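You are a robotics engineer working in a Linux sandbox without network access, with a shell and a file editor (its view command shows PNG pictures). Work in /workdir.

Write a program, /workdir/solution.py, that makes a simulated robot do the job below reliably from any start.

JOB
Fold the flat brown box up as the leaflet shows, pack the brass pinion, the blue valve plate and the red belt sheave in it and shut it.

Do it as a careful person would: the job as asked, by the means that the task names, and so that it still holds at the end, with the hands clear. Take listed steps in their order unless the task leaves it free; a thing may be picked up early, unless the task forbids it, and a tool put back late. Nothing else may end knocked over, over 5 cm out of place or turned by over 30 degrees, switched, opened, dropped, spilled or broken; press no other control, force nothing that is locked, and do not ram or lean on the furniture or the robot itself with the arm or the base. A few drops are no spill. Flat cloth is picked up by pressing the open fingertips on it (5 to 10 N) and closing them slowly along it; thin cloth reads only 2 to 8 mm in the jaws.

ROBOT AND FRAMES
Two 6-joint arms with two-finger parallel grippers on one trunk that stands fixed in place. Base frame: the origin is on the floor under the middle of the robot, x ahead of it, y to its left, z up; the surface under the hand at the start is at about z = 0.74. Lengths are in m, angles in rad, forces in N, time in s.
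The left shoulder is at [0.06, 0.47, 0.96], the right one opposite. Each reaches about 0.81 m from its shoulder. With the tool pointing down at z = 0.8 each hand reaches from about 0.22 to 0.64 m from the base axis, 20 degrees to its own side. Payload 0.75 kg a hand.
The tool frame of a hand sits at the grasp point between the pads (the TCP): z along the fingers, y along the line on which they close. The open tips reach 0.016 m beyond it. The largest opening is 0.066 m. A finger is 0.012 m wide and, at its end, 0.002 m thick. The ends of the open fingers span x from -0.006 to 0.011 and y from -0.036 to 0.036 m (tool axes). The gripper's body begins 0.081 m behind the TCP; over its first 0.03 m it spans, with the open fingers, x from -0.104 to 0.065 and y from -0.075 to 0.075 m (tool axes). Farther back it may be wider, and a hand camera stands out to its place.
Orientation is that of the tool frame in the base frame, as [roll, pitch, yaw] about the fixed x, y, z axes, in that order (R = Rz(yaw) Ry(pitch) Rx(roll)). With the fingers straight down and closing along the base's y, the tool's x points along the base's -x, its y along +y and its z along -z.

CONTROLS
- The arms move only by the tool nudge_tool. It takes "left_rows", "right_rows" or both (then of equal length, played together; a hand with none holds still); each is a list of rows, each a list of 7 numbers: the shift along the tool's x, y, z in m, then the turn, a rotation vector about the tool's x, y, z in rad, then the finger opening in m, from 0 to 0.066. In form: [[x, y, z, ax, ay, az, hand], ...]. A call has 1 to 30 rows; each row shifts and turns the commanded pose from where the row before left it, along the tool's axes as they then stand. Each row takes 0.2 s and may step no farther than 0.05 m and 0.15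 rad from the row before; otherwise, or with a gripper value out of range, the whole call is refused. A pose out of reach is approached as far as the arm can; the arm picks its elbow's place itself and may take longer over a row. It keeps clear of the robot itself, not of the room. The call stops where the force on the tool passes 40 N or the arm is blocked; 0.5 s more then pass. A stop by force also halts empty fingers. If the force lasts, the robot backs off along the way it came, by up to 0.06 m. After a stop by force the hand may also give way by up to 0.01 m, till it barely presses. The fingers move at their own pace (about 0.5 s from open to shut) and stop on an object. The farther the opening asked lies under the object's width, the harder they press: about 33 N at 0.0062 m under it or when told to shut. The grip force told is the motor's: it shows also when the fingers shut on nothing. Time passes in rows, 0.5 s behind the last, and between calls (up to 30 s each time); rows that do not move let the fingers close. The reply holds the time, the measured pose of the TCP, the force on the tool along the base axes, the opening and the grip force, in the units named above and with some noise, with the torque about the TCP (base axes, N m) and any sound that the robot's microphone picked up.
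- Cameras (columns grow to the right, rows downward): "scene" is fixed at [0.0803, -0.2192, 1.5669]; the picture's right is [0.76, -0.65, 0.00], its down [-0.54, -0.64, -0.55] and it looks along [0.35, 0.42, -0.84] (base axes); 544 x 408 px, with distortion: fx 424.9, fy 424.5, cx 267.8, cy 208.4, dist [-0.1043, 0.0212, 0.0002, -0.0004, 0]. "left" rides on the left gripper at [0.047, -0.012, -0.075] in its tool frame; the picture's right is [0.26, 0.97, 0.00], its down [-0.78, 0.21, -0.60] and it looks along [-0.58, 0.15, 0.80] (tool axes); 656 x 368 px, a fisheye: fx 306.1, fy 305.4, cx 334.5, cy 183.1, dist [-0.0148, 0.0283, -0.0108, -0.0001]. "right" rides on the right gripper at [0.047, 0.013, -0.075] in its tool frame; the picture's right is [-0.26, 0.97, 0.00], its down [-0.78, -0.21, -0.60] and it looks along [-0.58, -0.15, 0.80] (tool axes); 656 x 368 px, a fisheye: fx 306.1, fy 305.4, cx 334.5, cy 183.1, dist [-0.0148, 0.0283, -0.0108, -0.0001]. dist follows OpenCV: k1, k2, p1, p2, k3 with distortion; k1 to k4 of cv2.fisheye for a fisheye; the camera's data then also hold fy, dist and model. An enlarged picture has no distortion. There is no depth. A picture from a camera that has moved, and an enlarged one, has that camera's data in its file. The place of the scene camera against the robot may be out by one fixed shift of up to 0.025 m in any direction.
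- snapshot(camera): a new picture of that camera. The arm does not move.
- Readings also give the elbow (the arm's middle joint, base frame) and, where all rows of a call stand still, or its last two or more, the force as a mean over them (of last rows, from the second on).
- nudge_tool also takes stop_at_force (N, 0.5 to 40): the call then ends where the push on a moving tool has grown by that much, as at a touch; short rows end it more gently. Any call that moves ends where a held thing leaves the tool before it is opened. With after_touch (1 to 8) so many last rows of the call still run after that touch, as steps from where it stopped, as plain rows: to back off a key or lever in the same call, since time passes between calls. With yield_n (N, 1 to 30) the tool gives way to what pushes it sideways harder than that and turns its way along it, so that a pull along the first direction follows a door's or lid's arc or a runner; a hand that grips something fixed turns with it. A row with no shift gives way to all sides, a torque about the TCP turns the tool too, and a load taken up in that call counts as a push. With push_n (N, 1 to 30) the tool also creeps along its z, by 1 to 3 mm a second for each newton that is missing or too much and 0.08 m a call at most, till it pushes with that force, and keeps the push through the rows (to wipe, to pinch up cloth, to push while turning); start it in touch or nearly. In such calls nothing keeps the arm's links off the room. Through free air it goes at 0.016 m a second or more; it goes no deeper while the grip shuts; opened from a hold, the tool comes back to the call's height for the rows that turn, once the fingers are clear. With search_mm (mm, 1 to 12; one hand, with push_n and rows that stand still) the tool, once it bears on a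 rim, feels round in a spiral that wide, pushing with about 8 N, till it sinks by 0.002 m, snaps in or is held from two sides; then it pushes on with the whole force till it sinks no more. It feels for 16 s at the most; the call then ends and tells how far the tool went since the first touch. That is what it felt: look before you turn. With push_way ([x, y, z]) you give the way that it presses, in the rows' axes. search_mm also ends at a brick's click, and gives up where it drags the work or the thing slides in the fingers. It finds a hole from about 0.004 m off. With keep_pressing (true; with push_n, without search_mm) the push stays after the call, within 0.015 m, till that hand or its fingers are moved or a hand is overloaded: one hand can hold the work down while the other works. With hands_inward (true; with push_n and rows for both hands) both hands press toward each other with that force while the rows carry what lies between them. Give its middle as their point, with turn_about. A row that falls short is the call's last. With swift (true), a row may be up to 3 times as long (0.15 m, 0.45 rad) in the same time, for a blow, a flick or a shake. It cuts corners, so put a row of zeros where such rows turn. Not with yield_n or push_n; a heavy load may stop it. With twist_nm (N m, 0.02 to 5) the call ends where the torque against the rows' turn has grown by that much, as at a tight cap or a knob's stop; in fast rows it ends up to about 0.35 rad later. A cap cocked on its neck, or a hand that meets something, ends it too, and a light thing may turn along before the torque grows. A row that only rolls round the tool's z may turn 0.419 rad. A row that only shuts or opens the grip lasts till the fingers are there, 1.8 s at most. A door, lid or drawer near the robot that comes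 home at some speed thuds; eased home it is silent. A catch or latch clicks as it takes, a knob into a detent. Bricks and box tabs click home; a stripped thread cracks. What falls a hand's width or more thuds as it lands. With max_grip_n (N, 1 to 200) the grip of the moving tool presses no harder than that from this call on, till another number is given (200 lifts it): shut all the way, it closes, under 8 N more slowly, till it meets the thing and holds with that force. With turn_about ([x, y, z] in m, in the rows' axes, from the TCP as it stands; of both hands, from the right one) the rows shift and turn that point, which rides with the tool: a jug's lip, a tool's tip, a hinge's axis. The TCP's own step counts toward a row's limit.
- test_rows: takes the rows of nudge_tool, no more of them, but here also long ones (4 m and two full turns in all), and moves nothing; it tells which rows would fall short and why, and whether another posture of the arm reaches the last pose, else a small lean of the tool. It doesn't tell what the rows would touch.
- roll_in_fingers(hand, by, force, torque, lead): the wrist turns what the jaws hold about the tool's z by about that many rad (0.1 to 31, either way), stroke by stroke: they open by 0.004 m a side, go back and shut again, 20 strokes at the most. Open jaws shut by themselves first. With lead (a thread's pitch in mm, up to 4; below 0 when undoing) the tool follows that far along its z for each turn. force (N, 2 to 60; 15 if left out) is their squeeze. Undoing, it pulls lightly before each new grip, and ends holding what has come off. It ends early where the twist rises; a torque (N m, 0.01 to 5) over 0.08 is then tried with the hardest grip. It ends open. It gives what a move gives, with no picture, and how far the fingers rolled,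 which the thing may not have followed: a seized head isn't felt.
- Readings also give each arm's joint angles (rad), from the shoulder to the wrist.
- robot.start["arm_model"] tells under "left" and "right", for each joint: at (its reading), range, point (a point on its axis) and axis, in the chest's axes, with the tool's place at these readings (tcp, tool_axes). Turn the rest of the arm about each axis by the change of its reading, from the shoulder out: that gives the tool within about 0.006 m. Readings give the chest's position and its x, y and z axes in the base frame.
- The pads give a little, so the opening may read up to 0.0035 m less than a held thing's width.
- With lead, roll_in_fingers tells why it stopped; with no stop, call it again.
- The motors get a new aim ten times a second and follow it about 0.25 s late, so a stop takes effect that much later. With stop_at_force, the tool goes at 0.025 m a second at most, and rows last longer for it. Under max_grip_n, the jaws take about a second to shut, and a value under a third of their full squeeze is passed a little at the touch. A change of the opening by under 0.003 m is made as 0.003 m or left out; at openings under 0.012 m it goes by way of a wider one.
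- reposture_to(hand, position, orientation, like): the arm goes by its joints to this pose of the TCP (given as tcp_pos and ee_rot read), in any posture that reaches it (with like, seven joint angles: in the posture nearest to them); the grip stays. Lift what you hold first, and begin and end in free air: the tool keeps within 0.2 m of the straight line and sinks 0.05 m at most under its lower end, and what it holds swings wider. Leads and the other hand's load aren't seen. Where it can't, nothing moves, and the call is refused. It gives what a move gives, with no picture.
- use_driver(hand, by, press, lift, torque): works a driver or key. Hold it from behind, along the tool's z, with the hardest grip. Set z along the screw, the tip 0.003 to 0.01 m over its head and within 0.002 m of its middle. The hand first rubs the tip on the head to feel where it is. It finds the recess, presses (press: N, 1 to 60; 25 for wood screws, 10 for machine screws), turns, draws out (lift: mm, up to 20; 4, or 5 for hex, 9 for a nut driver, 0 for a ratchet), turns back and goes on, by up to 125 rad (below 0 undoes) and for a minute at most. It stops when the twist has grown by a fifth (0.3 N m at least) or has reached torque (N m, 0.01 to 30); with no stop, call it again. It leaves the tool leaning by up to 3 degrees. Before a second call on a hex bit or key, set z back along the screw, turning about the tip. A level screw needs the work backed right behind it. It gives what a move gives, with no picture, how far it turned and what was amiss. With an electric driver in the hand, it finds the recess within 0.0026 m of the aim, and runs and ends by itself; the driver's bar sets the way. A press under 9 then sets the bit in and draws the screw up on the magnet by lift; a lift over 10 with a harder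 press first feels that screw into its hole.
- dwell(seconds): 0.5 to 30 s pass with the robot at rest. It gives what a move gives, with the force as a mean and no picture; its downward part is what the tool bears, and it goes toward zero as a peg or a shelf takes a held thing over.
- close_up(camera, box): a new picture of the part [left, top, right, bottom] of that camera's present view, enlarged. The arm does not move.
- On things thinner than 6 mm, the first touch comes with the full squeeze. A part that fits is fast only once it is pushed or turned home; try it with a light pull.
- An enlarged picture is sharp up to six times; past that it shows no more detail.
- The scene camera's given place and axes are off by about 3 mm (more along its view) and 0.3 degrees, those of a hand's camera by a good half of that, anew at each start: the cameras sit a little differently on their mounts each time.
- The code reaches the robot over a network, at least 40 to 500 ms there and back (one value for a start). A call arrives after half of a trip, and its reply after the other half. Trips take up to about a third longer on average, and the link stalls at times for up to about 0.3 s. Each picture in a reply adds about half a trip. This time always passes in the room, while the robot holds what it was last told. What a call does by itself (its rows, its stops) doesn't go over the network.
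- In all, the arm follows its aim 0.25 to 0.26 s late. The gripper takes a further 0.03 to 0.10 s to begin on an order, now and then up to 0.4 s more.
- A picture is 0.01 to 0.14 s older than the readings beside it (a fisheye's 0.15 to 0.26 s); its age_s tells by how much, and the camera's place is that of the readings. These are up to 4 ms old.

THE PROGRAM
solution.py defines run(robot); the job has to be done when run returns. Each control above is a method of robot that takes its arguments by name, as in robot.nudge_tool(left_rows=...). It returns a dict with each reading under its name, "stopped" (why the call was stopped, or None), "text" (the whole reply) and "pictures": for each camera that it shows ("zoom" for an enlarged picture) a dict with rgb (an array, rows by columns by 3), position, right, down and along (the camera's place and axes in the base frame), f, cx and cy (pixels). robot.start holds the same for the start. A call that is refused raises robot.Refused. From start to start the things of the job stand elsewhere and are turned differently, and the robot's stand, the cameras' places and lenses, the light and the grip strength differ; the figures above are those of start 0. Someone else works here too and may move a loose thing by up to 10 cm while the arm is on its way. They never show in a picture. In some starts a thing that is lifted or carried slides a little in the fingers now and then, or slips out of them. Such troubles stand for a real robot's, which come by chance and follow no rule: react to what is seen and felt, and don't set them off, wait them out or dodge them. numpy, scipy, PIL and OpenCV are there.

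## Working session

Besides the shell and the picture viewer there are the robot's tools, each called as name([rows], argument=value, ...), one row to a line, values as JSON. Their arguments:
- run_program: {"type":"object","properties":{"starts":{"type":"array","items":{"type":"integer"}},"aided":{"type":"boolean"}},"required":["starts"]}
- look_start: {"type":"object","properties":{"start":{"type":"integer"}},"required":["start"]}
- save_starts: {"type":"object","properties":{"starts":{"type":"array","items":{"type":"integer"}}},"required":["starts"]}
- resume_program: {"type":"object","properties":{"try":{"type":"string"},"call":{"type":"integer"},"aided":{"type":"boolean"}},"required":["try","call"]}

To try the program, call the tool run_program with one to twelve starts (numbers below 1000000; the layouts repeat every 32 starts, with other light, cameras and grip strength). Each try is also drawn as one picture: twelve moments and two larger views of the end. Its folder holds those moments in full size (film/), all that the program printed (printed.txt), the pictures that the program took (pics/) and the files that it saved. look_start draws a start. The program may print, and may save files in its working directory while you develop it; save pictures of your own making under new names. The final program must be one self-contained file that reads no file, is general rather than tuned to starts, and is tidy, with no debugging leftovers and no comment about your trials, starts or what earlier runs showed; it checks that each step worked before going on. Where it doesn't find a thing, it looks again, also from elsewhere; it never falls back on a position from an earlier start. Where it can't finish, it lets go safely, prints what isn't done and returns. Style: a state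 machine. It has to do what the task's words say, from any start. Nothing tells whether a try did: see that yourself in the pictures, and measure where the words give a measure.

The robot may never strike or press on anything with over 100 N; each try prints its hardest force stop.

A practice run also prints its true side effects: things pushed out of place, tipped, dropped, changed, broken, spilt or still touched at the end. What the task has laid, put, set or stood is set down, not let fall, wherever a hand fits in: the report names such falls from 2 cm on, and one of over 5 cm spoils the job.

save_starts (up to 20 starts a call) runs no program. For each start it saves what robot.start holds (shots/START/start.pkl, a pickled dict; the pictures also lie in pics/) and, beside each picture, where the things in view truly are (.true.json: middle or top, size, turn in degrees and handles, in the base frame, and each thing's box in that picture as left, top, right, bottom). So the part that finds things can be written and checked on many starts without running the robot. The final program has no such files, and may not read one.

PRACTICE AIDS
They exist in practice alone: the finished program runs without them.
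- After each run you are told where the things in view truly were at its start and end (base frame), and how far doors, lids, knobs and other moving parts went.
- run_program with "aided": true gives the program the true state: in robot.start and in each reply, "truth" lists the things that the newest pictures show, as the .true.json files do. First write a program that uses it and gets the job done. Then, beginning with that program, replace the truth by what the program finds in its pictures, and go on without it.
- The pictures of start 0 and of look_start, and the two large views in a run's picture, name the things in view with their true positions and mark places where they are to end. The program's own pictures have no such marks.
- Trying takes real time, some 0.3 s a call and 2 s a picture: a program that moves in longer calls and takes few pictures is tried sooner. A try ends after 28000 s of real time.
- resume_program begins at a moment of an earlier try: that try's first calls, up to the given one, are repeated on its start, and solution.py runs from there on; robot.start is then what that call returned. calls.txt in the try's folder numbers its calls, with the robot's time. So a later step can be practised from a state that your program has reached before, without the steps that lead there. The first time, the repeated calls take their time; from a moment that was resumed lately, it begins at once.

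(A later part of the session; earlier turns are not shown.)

```bash
cd /workdir; cat dev/50_job.py
```

```text
# The job

DOWN = np.diag([-1.0, 1.0, -1.0])
SAFE = TABLE + 0.08


def finger_corners(axes, outward, opening, depth):
    """The corners of the finger on the outward side, from its tip up to that height over the tool's point."""
    side, corners = np.sign(axes[:, 1] @ outward), []
    for a in (1, -1):
        for thickness, flare in ((0.0, 0.087), (0.0015, 0.42)):
            end, edge = axes @ [0.0055 * a, side * (opening / 2 + thickness), 0], axes @ [0.36 * a, side * flare, -1]
            corners += [end, end + edge * (depth - end[2]) / edge[2]]
    return np.array(corners)


class Hands:
    """Looking, travelling and the ways of handling card that all steps share."""

    def __init__(self, robot):
        self.robot, self.arms = robot, Arms(robot)
        self.left, self.right = self.arms.both
        self.tracker = Tracker(self.arms)
        self.scene = View(robot.start["pictures"]["scene"], "scene")

    @property
    def box(self):
        return self.tracker.box

    def view(self, arm):
        picture = self.robot.snapshot(camera=arm.name)["pictures"][arm.name]
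        view = View(picture, arm.name, arm)
        view.correct(self.tracker.mount[arm.name])
        return view

    def overview(self, middle, size):
        """An enlarged picture of the scene camera round a point."""
        whole = self.scene
        whole.correct(self.tracker.mount["scene"])
        limits = np.array(whole.rgb.shape[1::-1]) - 1
        half = size * whole.picture["f"] / np.linalg.norm(middle - whole.eye) * np.array([4 / 3, 1])
        half = np.minimum(half, limits / 2)
        centre = np.clip(whole.project(middle), half, limits - half)
        frame = [int(x) for x in (*(centre - half), *(centre + half))]
        view = View(self.robot.close_up(camera="scene", box=frame)["pictures"]["zoom"], "scene")
        view.correct(self.tracker.mount["scene"])
        return view

    def look(self, mm=2.0, degrees=1.0, wide=False, folds=()):
        """Finds the box anew with all cameras, and the creases that may have moved within these bounds."""
        self.arms.play()
        tracker = self.tracker
        tracker.loosen(mm, degrees)
        views = [self.overview(self.box.at(0, 50, 20), 0.22), self.view(self.left), self.view(self.right)]
        for crease, low, high in folds:
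            angles = np.arange(low, high + 1, 3.0)
            scores = tracker.scan(views, crease, angles) - 1.0 * np.abs(angles - self.box.angle[crease])
            tracker.expect(crease, angles[scores.argmax()], 6)
            self.scanned(crease, angles, scores)
        return [tracker.update(view, wide) for view in views]

    def tool(self, toward_u, toward_v, closing):
        """Tool axes that lean by so many degrees from straight down; closing is a heading on the box."""
        along = self.box.way(np.tan(np.radians(toward_u)), np.tan(np.radians(toward_v)), -1)
        return tool_axes(along, self.box.way(cos(closing), sin(closing), 0))

    @staticmethod
    def upright(arm, point, roll):
        """Tool axes that lean away from the shoulder no more than it takes to reach the point."""
        heading = np.arctan2(*(point - arm.shoulder)[1::-1])
        for lean in np.arange(0, 50, 0.5):
            axes = rz(heading) @ ry(-np.radians(lean)) @ DOWN @ rz(np.radians(roll))
            if np.linalg.norm(point - (HAND + TIP[2]) * axes[:, 2] - arm.shoulder) < 0.555:
                break
        return axes

    @staticmethod
    def rise(arm, height=SAFE):
        if arm.last.force.any():
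            arm.line(force=np.zeros(3), rows=2)
        tip = arm.target[0]
        if tip[2] < height:
            arm.line([tip[0], tip[1], height], pace=0.025)

    def hover(self, arm, tip, axes, opening, height=SAFE):
        """Travels to a place over this one."""
        self.rise(arm, height)
        arm.swing(np.array([tip[0], tip[1], max(height, tip[2])]), axes, opening)

    @staticmethod
    def land(arm, tip, force):
        """Comes down until the lowest corner of the fingertips bears on the point's level."""
        tip = tip + UP * 0.0055 * abs(arm.target[1][2, 0])
        if arm.target[0][2] > tip[2] + 0.02:
            arm.line(tip + 0.02 * UP, pace=0.025)
        arm.line(tip, pace=0.007)
        arm.line(force=-force * UP, rows=2 + int(force / 10))

    def pin(self, arm, u, v, axes, force=25.0):
        """Holds the card down with the shut fingertips."""
        self.hover(arm, self.box.at(u, v, 3), axes, 0.0)
        self.arms.level()
        self.land(arm, self.box.at(u, v, 2), force)

    def drag(self, goal, *arms):
        """Slides the box under the hands that pin it."""
        box = self.box
        spots = [box.local(arm.target[0]) for arm in arms]
        rows = 2 + int(max(np.linalg.norm(goal.at(*spot) - box.at(*spot)) for spot in spots) / 0.012)
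        for arm, spot in zip(arms, spots):
            arm.line(force=arm.last.force + 0.35 * abs(arm.last.force[2]) * unit(goal.at(*spot) - box.at(*spot) + 1e-9))
        turn = wrap(goal.yaw - box.yaw)
        for share in np.arange(1, rows + 1) / rows:
            between = Box(*(box.origin + (goal.origin - box.origin) * share)[:2], box.yaw + turn * share)
            for arm, spot in zip(arms, spots):
                tip = between.at(*spot)
                arm.line(tip, self.upright(arm, tip, -90 * arm.side) if len(arms) > 1 else None, pace=0.03)
        for arm in arms:
            arm.wait(1)
            arm.line(force=arm.last.force * UP)
        self.arms.play()
        box.axes = goal.axes
        box.origin = box.origin + np.mean([arm.pose[0] - box.at(*spot) for arm, spot in zip(arms, spots)], 0) * (1, 1, 0)

    def shift(self, arm, x, y):
        """Slides the box there under the one hand that pins it."""
        self.drag(Box(x, y, self.box.yaw), arm)


class Flap:
    """A panel whose neighbour lies flat, and the finger that works on it from outside."""

    def __init__(self, box, name, along, width, axes, opening):
        _, pivot, axis, _ = PANELS[name]
        self.name, self.width, self.axes, self.opening = name, width / 1000, axes, opening
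        self.crease = box.at(*(np.array(pivot) + along * np.abs(axis)), 1.5)
        self.out = box.way(axis[1] * -1, axis[0], 0)
        self.finger = axes[:, 1] * np.sign(axes[:, 1] @ self.out) * opening / 2

    def spoke(self, degrees):
        return self.out * cos(degrees) + UP * sin(degrees)

    def tip(self, degrees, radius, under=HALF):
        """Where the tool is when its outer finger is at the panel's outer face."""
        return self.crease + radius * self.spoke(degrees) - under * self.spoke(degrees + 90) - self.finger


class Job(Hands):
    def calibrate(self):
        for lean, spin, height in ((0, 0, 0.20), (40, -80, 0.10), (15, 80, 0.12), (45, 20, 0.09)):
            for arm in self.arms.both:
                axes = rz(-arm.side * (1.0 + lean / 80)) @ ry(-np.radians(lean)) @ DOWN @ rz(np.radians(spin))
                arm.swing(np.array([0.38, 0.08 + 0.14 * arm.side, TABLE + height]), axes)
            self.look(0, 0, wide=True)

    def place_blank(self, goal):
        for _ in range(4):
            if np.linalg.norm(self.box.origin - goal.origin) < 0.008 and abs(wrap(self.box.yaw - goal.yaw)) < 0.045:
                return
            for arm, v in ((self.left, 70), (self.right, -150)):
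                self.hover(arm, self.box.at(0, v, 3), self.upright(arm, self.box.at(0, v, 3), -90 * arm.side), 0.0)
            self.arms.level()
            for arm, v in ((self.left, 70), (self.right, -150)):
                self.land(arm, self.box.at(0, v, 2), 18)
            self.arms.level()
            self.drag(goal, self.left, self.right)
            for arm in self.arms.both:
                self.rise(arm)
            self.look(20, 10, wide=True)
        raise Trouble("the blank could not be slid into place")

    def raise_edge(self, arm, holder, flap, push, top):
        """Lifts a flat panel's edge by friction."""
        start = flap.tip(0, flap.width + 0.006)
        self.land(arm, start, 4)
        drop = arm.target[0] - start
        self.arms.level()
        holder.line(force=holder.last.force + 0.5 * push * flap.out, rows=4)
        arm.line(flap.tip(0, flap.width) + drop, force=-push * flap.out - 5 * UP, rows=4)
        arm.wait(1)
        self.probe('pushed')
        arm.line(force=-push * flap.out, rows=2)
        for degrees in np.linspace(0, top, 2 + int(np.radians(top) * flap.width / 0.0025))[1:]:
            lift = min(1, degrees / 16) * 0.25 / flap.width
            arm.line(flap.tip(degrees, flap.width) + drop, force=lift * flap.spoke(degrees + 90) - push * flap.spoke(0.85 * degrees))
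        arm.wait(1)
        self.probe('lifted')

    def let_down(self, arm, holder, flap):
        """Draws the finger back from a raised edge."""
        self.arms.level()
        holder.line(force=holder.last.force * UP, rows=2)
        arm.line(force=np.zeros(3), rows=2)
        tip = arm.target[0]
        reach = (flap.tip(0, flap.width + 0.012) - tip) @ flap.out
        arm.line(tip + reach * flap.out + 0.008 * UP, pace=0.015)

    def bend(self, arm, flap, peak):
        """Gets behind a raised panel, bends it past upright and waits for the crease to set."""
        now = self.box.angle[flap.name]
        drop = UP * 0.0055 * abs(flap.axes[2, 0])
        outside = flap.tip(0, flap.width + 0.010) + drop
        under = min(0.009, max(0.003, flap.width * sin(now)))
        arm.line(outside + 0.035 * UP, flap.axes, pace=0.025)
        arm.line(outside + UP * (flap.width * sin(now) - under), flap.axes, pace=0.012)
        arm.line(flap.tip(now, flap.width) + drop - under * UP, force=-8 * flap.out, rows=3)
        self.probe('under')
        for degrees in np.arange(now + 6, 61, 6):
            arm.line(flap.tip(degrees, flap.width) + drop - under * UP, force=5 * flap.spoke(degrees + 90) - 6 * cos(degrees) * flap.spoke(degrees))
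        self.probe('60')
        for degrees in np.linspace(max(now, 66), peak, 15):
            arm.line(flap.tip(degrees, flap.width - 0.008) + drop * (degrees > 110),
                     force=(4 + 0.025 * degrees + 0.3 * max(0, degrees - 135)) * flap.spoke(degrees + 90))
        arm.wait(22)
        self.probe('peak')
        for degrees in np.linspace(peak - 10, 65, 7):
            arm.line(flap.tip(degrees, flap.width - 0.008), force=np.zeros(3))
        self.tracker.expect(flap.name, 0.585 * peak, 6)

    def fold_side(self, name):
        sign = 1 if name == "far" else -1
        arm, holder = self.left, self.right

        def flap(v):
            return Flap(self.box, name + " side", v, 45, self.tool(-11 * sign, -22 if sign > 0 else -12, 180 + 10 * sign), OPEN)

        if sign < 0:
            self.hover(arm, self.box.at(0, 110, 0), flap(5).axes, OPEN)
        self.hover(arm, flap(5).tip(0, 0.054), flap(5).axes, OPEN)
        self.pin(holder, -40 if sign > 0 else 30, -20, self.tool(6, 32, 0))
        self.look()
        self.raise_edge(arm, holder, flap(5), 14, 36)
        self.let_down(arm, holder, flap(5))
        self.tracker.expect(name + " side", 16, 8)
        self.look(3, 2, folds=[(name + " side", 0, 40)])
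        self.bend(arm, flap(50), 151)
        for ear in (" front ear", " back ear"):
            self.tracker.expect(name + ear, -20, 12)
        self.rise(arm)
        self.look(3, 2, folds=[(name + " side", 0, 120), (name + " front ear", -60, 30), (name + " back ear", -60, 30)])

    def fold_ear(self, arm, name, axes, peak):
        """Sweeps one fingertip round the corner with the ear before it; low at first, or the side would tip in."""
        side, (_, v), _, outline = PANELS[name]
        u, opening = PANELS[side][1][0], 0.036
        radius = (max(abs(corner[1] - v) for corner in outline) - 15) / 1000

        def place(degrees, clear=0.0):
            along = self.box.way(-np.sign(u) * sin(degrees), np.sign(v) * cos(degrees), 0)
            inward = self.box.way(-np.sign(u) * cos(degrees), -np.sign(v) * sin(degrees), 0)
            height = np.interp(degrees, (60, 110), (13, 26))
            corners = finger_corners(axes, self.box.way(u, 0, 0), opening, (42 - height) / 1000)
            tip = self.box.at(u, v, height) + (radius - corners[::2].mean(0) @ along) * along
            return tip - (max(corners @ inward) + HALF + clear) * inward, inward

        first = min(self.box.angle[name], 60) - 8
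        self.hover(arm, place(first, 0.005)[0], axes, opening)
        arm.line(place(first, 0.005)[0], pace=0.015)
        for degrees in np.linspace(first, peak, 20):
            tip, inward = place(degrees)
            arm.line(tip, force=np.interp(degrees, (first, first + 30, 150), (0, 1.5, 2.5)) * inward)
            if 40 < degrees < 50: self.probe('ear')
        arm.wait(12)
        self.probe('ear')
        for degrees in np.linspace(peak - 15, 70, 4):
            arm.line(place(degrees)[0], force=np.zeros(3))
        self.rise(arm)
        self.tracker.expect(name, 0.55 * peak, 8)
        self.tracker.expect(side, self.box.angle[side] - 4, 5)

    def square_side(self, arm, side, axes):
        """Pushes a side upright until its ears stand on the base."""
        sign, opening = np.sign(PANELS[side][1][0]), 0.036
        out = self.box.way(sign, 0, 0)
        finger = axes[:, 1] * np.sign(axes[:, 1] @ out) * opening / 2
        outside, against = (self.box.at(sign * u, -40, 38) - finger for u in (109, 93))
        self.hover(arm, outside, axes, opening)
        arm.line(outside, pace=0.015)
        arm.line(against, force=-3 * out, rows=4)
        arm.wait(3)
        self.probe('square')
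        arm.line((outside + against) / 2, force=np.zeros(3), rows=2)
        self.rise(arm)
        self.tracker.expect(side, 89, 3)

    def fold_ears(self, end):
        arm, holder = (self.left, self.right) if end == "back" else (self.right, self.left)
        if end == "back":
            spot, leans = (0, -35, self.tool(0, 32, 0)), {"far": (0, -24, 180), "near": (0, -20, 180)}
        else:
            spot, leans = (0, 35, self.tool(0, -30, 180)), {"far": (4, 32, 0), "near": (0, 22, 0)}
        self.hover(arm, self.box.at(0, 130 * arm.side, 0), self.tool(*leans["near"]), 0.036)
        self.pin(holder, *spot, 22)
        if end == "front":
            self.shift(holder, 0.385, 0.02)
        for side in ("near", "far"):
            self.look()
            name = f"{side} {end} ear"
            self.fold_ear(arm, name, self.tool(*leans[side]), 155)
            self.look(3, 2, folds=[(name, -45, 120)])

    def front_spot(self, wall, top, inner, radius):
        """Where a point of the inner wall's outer face is at these angles: mm inside the wall's crease and over it."""
        folded = self.box.copy({"front wall": wall, "wall top": top, "inner wall": inner})
        return folded.local(folded.on("inner wall", 0, -128.2 - radius, -1.5))[1:] + (76.5, -1.5)

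    def kink_front(self, arm, holder):
        """Lifts the inner wall's edge and pushes it on, so that the wall top takes a set."""
        flap = Flap(self.box, "front wall", 0, 96, arm.target[1], OPEN)
        self.raise_edge(arm, holder, flap, 14, 12)
        for share in np.linspace(0, 1, 11)[1:]:
            a, b = self.front_spot(*np.array([4, 10, 8]) + share * np.array([8, 35, 5]), 44.3)
            push = np.interp(share, (0, 0.3, 1), (14, 10, 7)), np.interp(share, (0, 0.3, 1), (-0.5, 0.5, 0))
            arm.line(self.box.at(0, a - 76.5, b - 0.5) - flap.finger, force=self.box.way(0, *push))
        arm.wait(3)
        self.probe('kinked')
        self.let_down(arm, holder, flap)
        for crease, angle, spread in (("front wall", 2, 2), ("wall top", 20, 8), ("inner wall", 2, 2)):
            self.tracker.expect(crease, angle, spread)

    def at_front(self, arm, a, b, elevation, gap, push, **how):
        """Moves the front fingertip a mm inside the front wall's crease and b mm over it."""
        centre = self.box.at(0, a - 76.5 - gap / 2 * sin(elevation), b + 1.5 - gap / 2 * cos(elevation))
        arm.line(centre, self.tool(0, 90 - elevation, 90), gap / 1000, self.box.way(0, *push), **how)

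    def roll_over(self, arm):
        """The front finger raises the wall and rolls it over the ears; the rear finger keeps it upright."""
        bent, go = self.box.angle["wall top"], partial(self.at_front, arm)
        a, b = self.front_spot(2, bent, 2, 44.3)
        go(a - 14, b + 15, 58, 0, (0, 0))
        go(a - 10, max(4, b - 16), 58, 0, (0, 0))
        go(a + 1, max(4, b - 16), 58, 0, (4, 0), rows=3)
        self.probe('under')
        for wall in np.r_[3:10:2, np.linspace(12, 88, 16)]:
            top, inner = np.interp(wall, (2, 12), (bent, bent + 14)), np.interp(wall, (2, 12), (2, 9))
            edge, spot = (self.front_spot(wall, top, inner, r) for r in (44.3, np.interp(wall, (50, 80), (29, 22))))
            inside = np.interp(wall + top + inner, (70, 100), (0, 1))
            spot = (1 - inside) * (edge + (1, -16)) + inside * spot
            tilt = max(70, wall + top + inner)
            go(*spot, 58, np.interp(wall, (45, 88), (0, 66)), 4.5 * np.array([sin(tilt), cos(tilt)]))
            if wall == 12 or 28 < wall < 33: self.probe(int(wall))
        self.probe('upright')
        for turn in np.linspace(bent + 23, 145, 16)[1:]:
            top = min(92, turn - 12)
            spot = self.front_spot(90, top, turn - top, np.interp(turn, (105, 140), (22, 29)))
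            elevation, rear = np.interp(turn, (80, 150), (58, 87)), np.interp(turn, (85, 100, 130), (-30, -12, -1.5))
            push = np.interp(turn, (35, 55, 120, 180), (6, 10, 10, 8)) * np.array([max(0, cos(turn)), -max(0.3, sin(turn))])
            go(*spot, elevation, min(66, (spot[0] - rear) / sin(elevation)), push)
        self.probe('rolled')

    def fold_front(self):
        arm, holder = self.right, self.left
        flap = Flap(self.box, "front wall", 0, 96, self.tool(8, 16, 80), OPEN)
        self.hover(arm, flap.tip(0, 0.105), flap.axes, OPEN)
        self.pin(holder, 0, 40, self.tool(0, -32, 180))
        self.look()
        self.kink_front(arm, holder)
        self.look(3, 2, folds=[("wall top", 0, 70)])
        self.roll_over(arm)
        self.look(3, 2)
```

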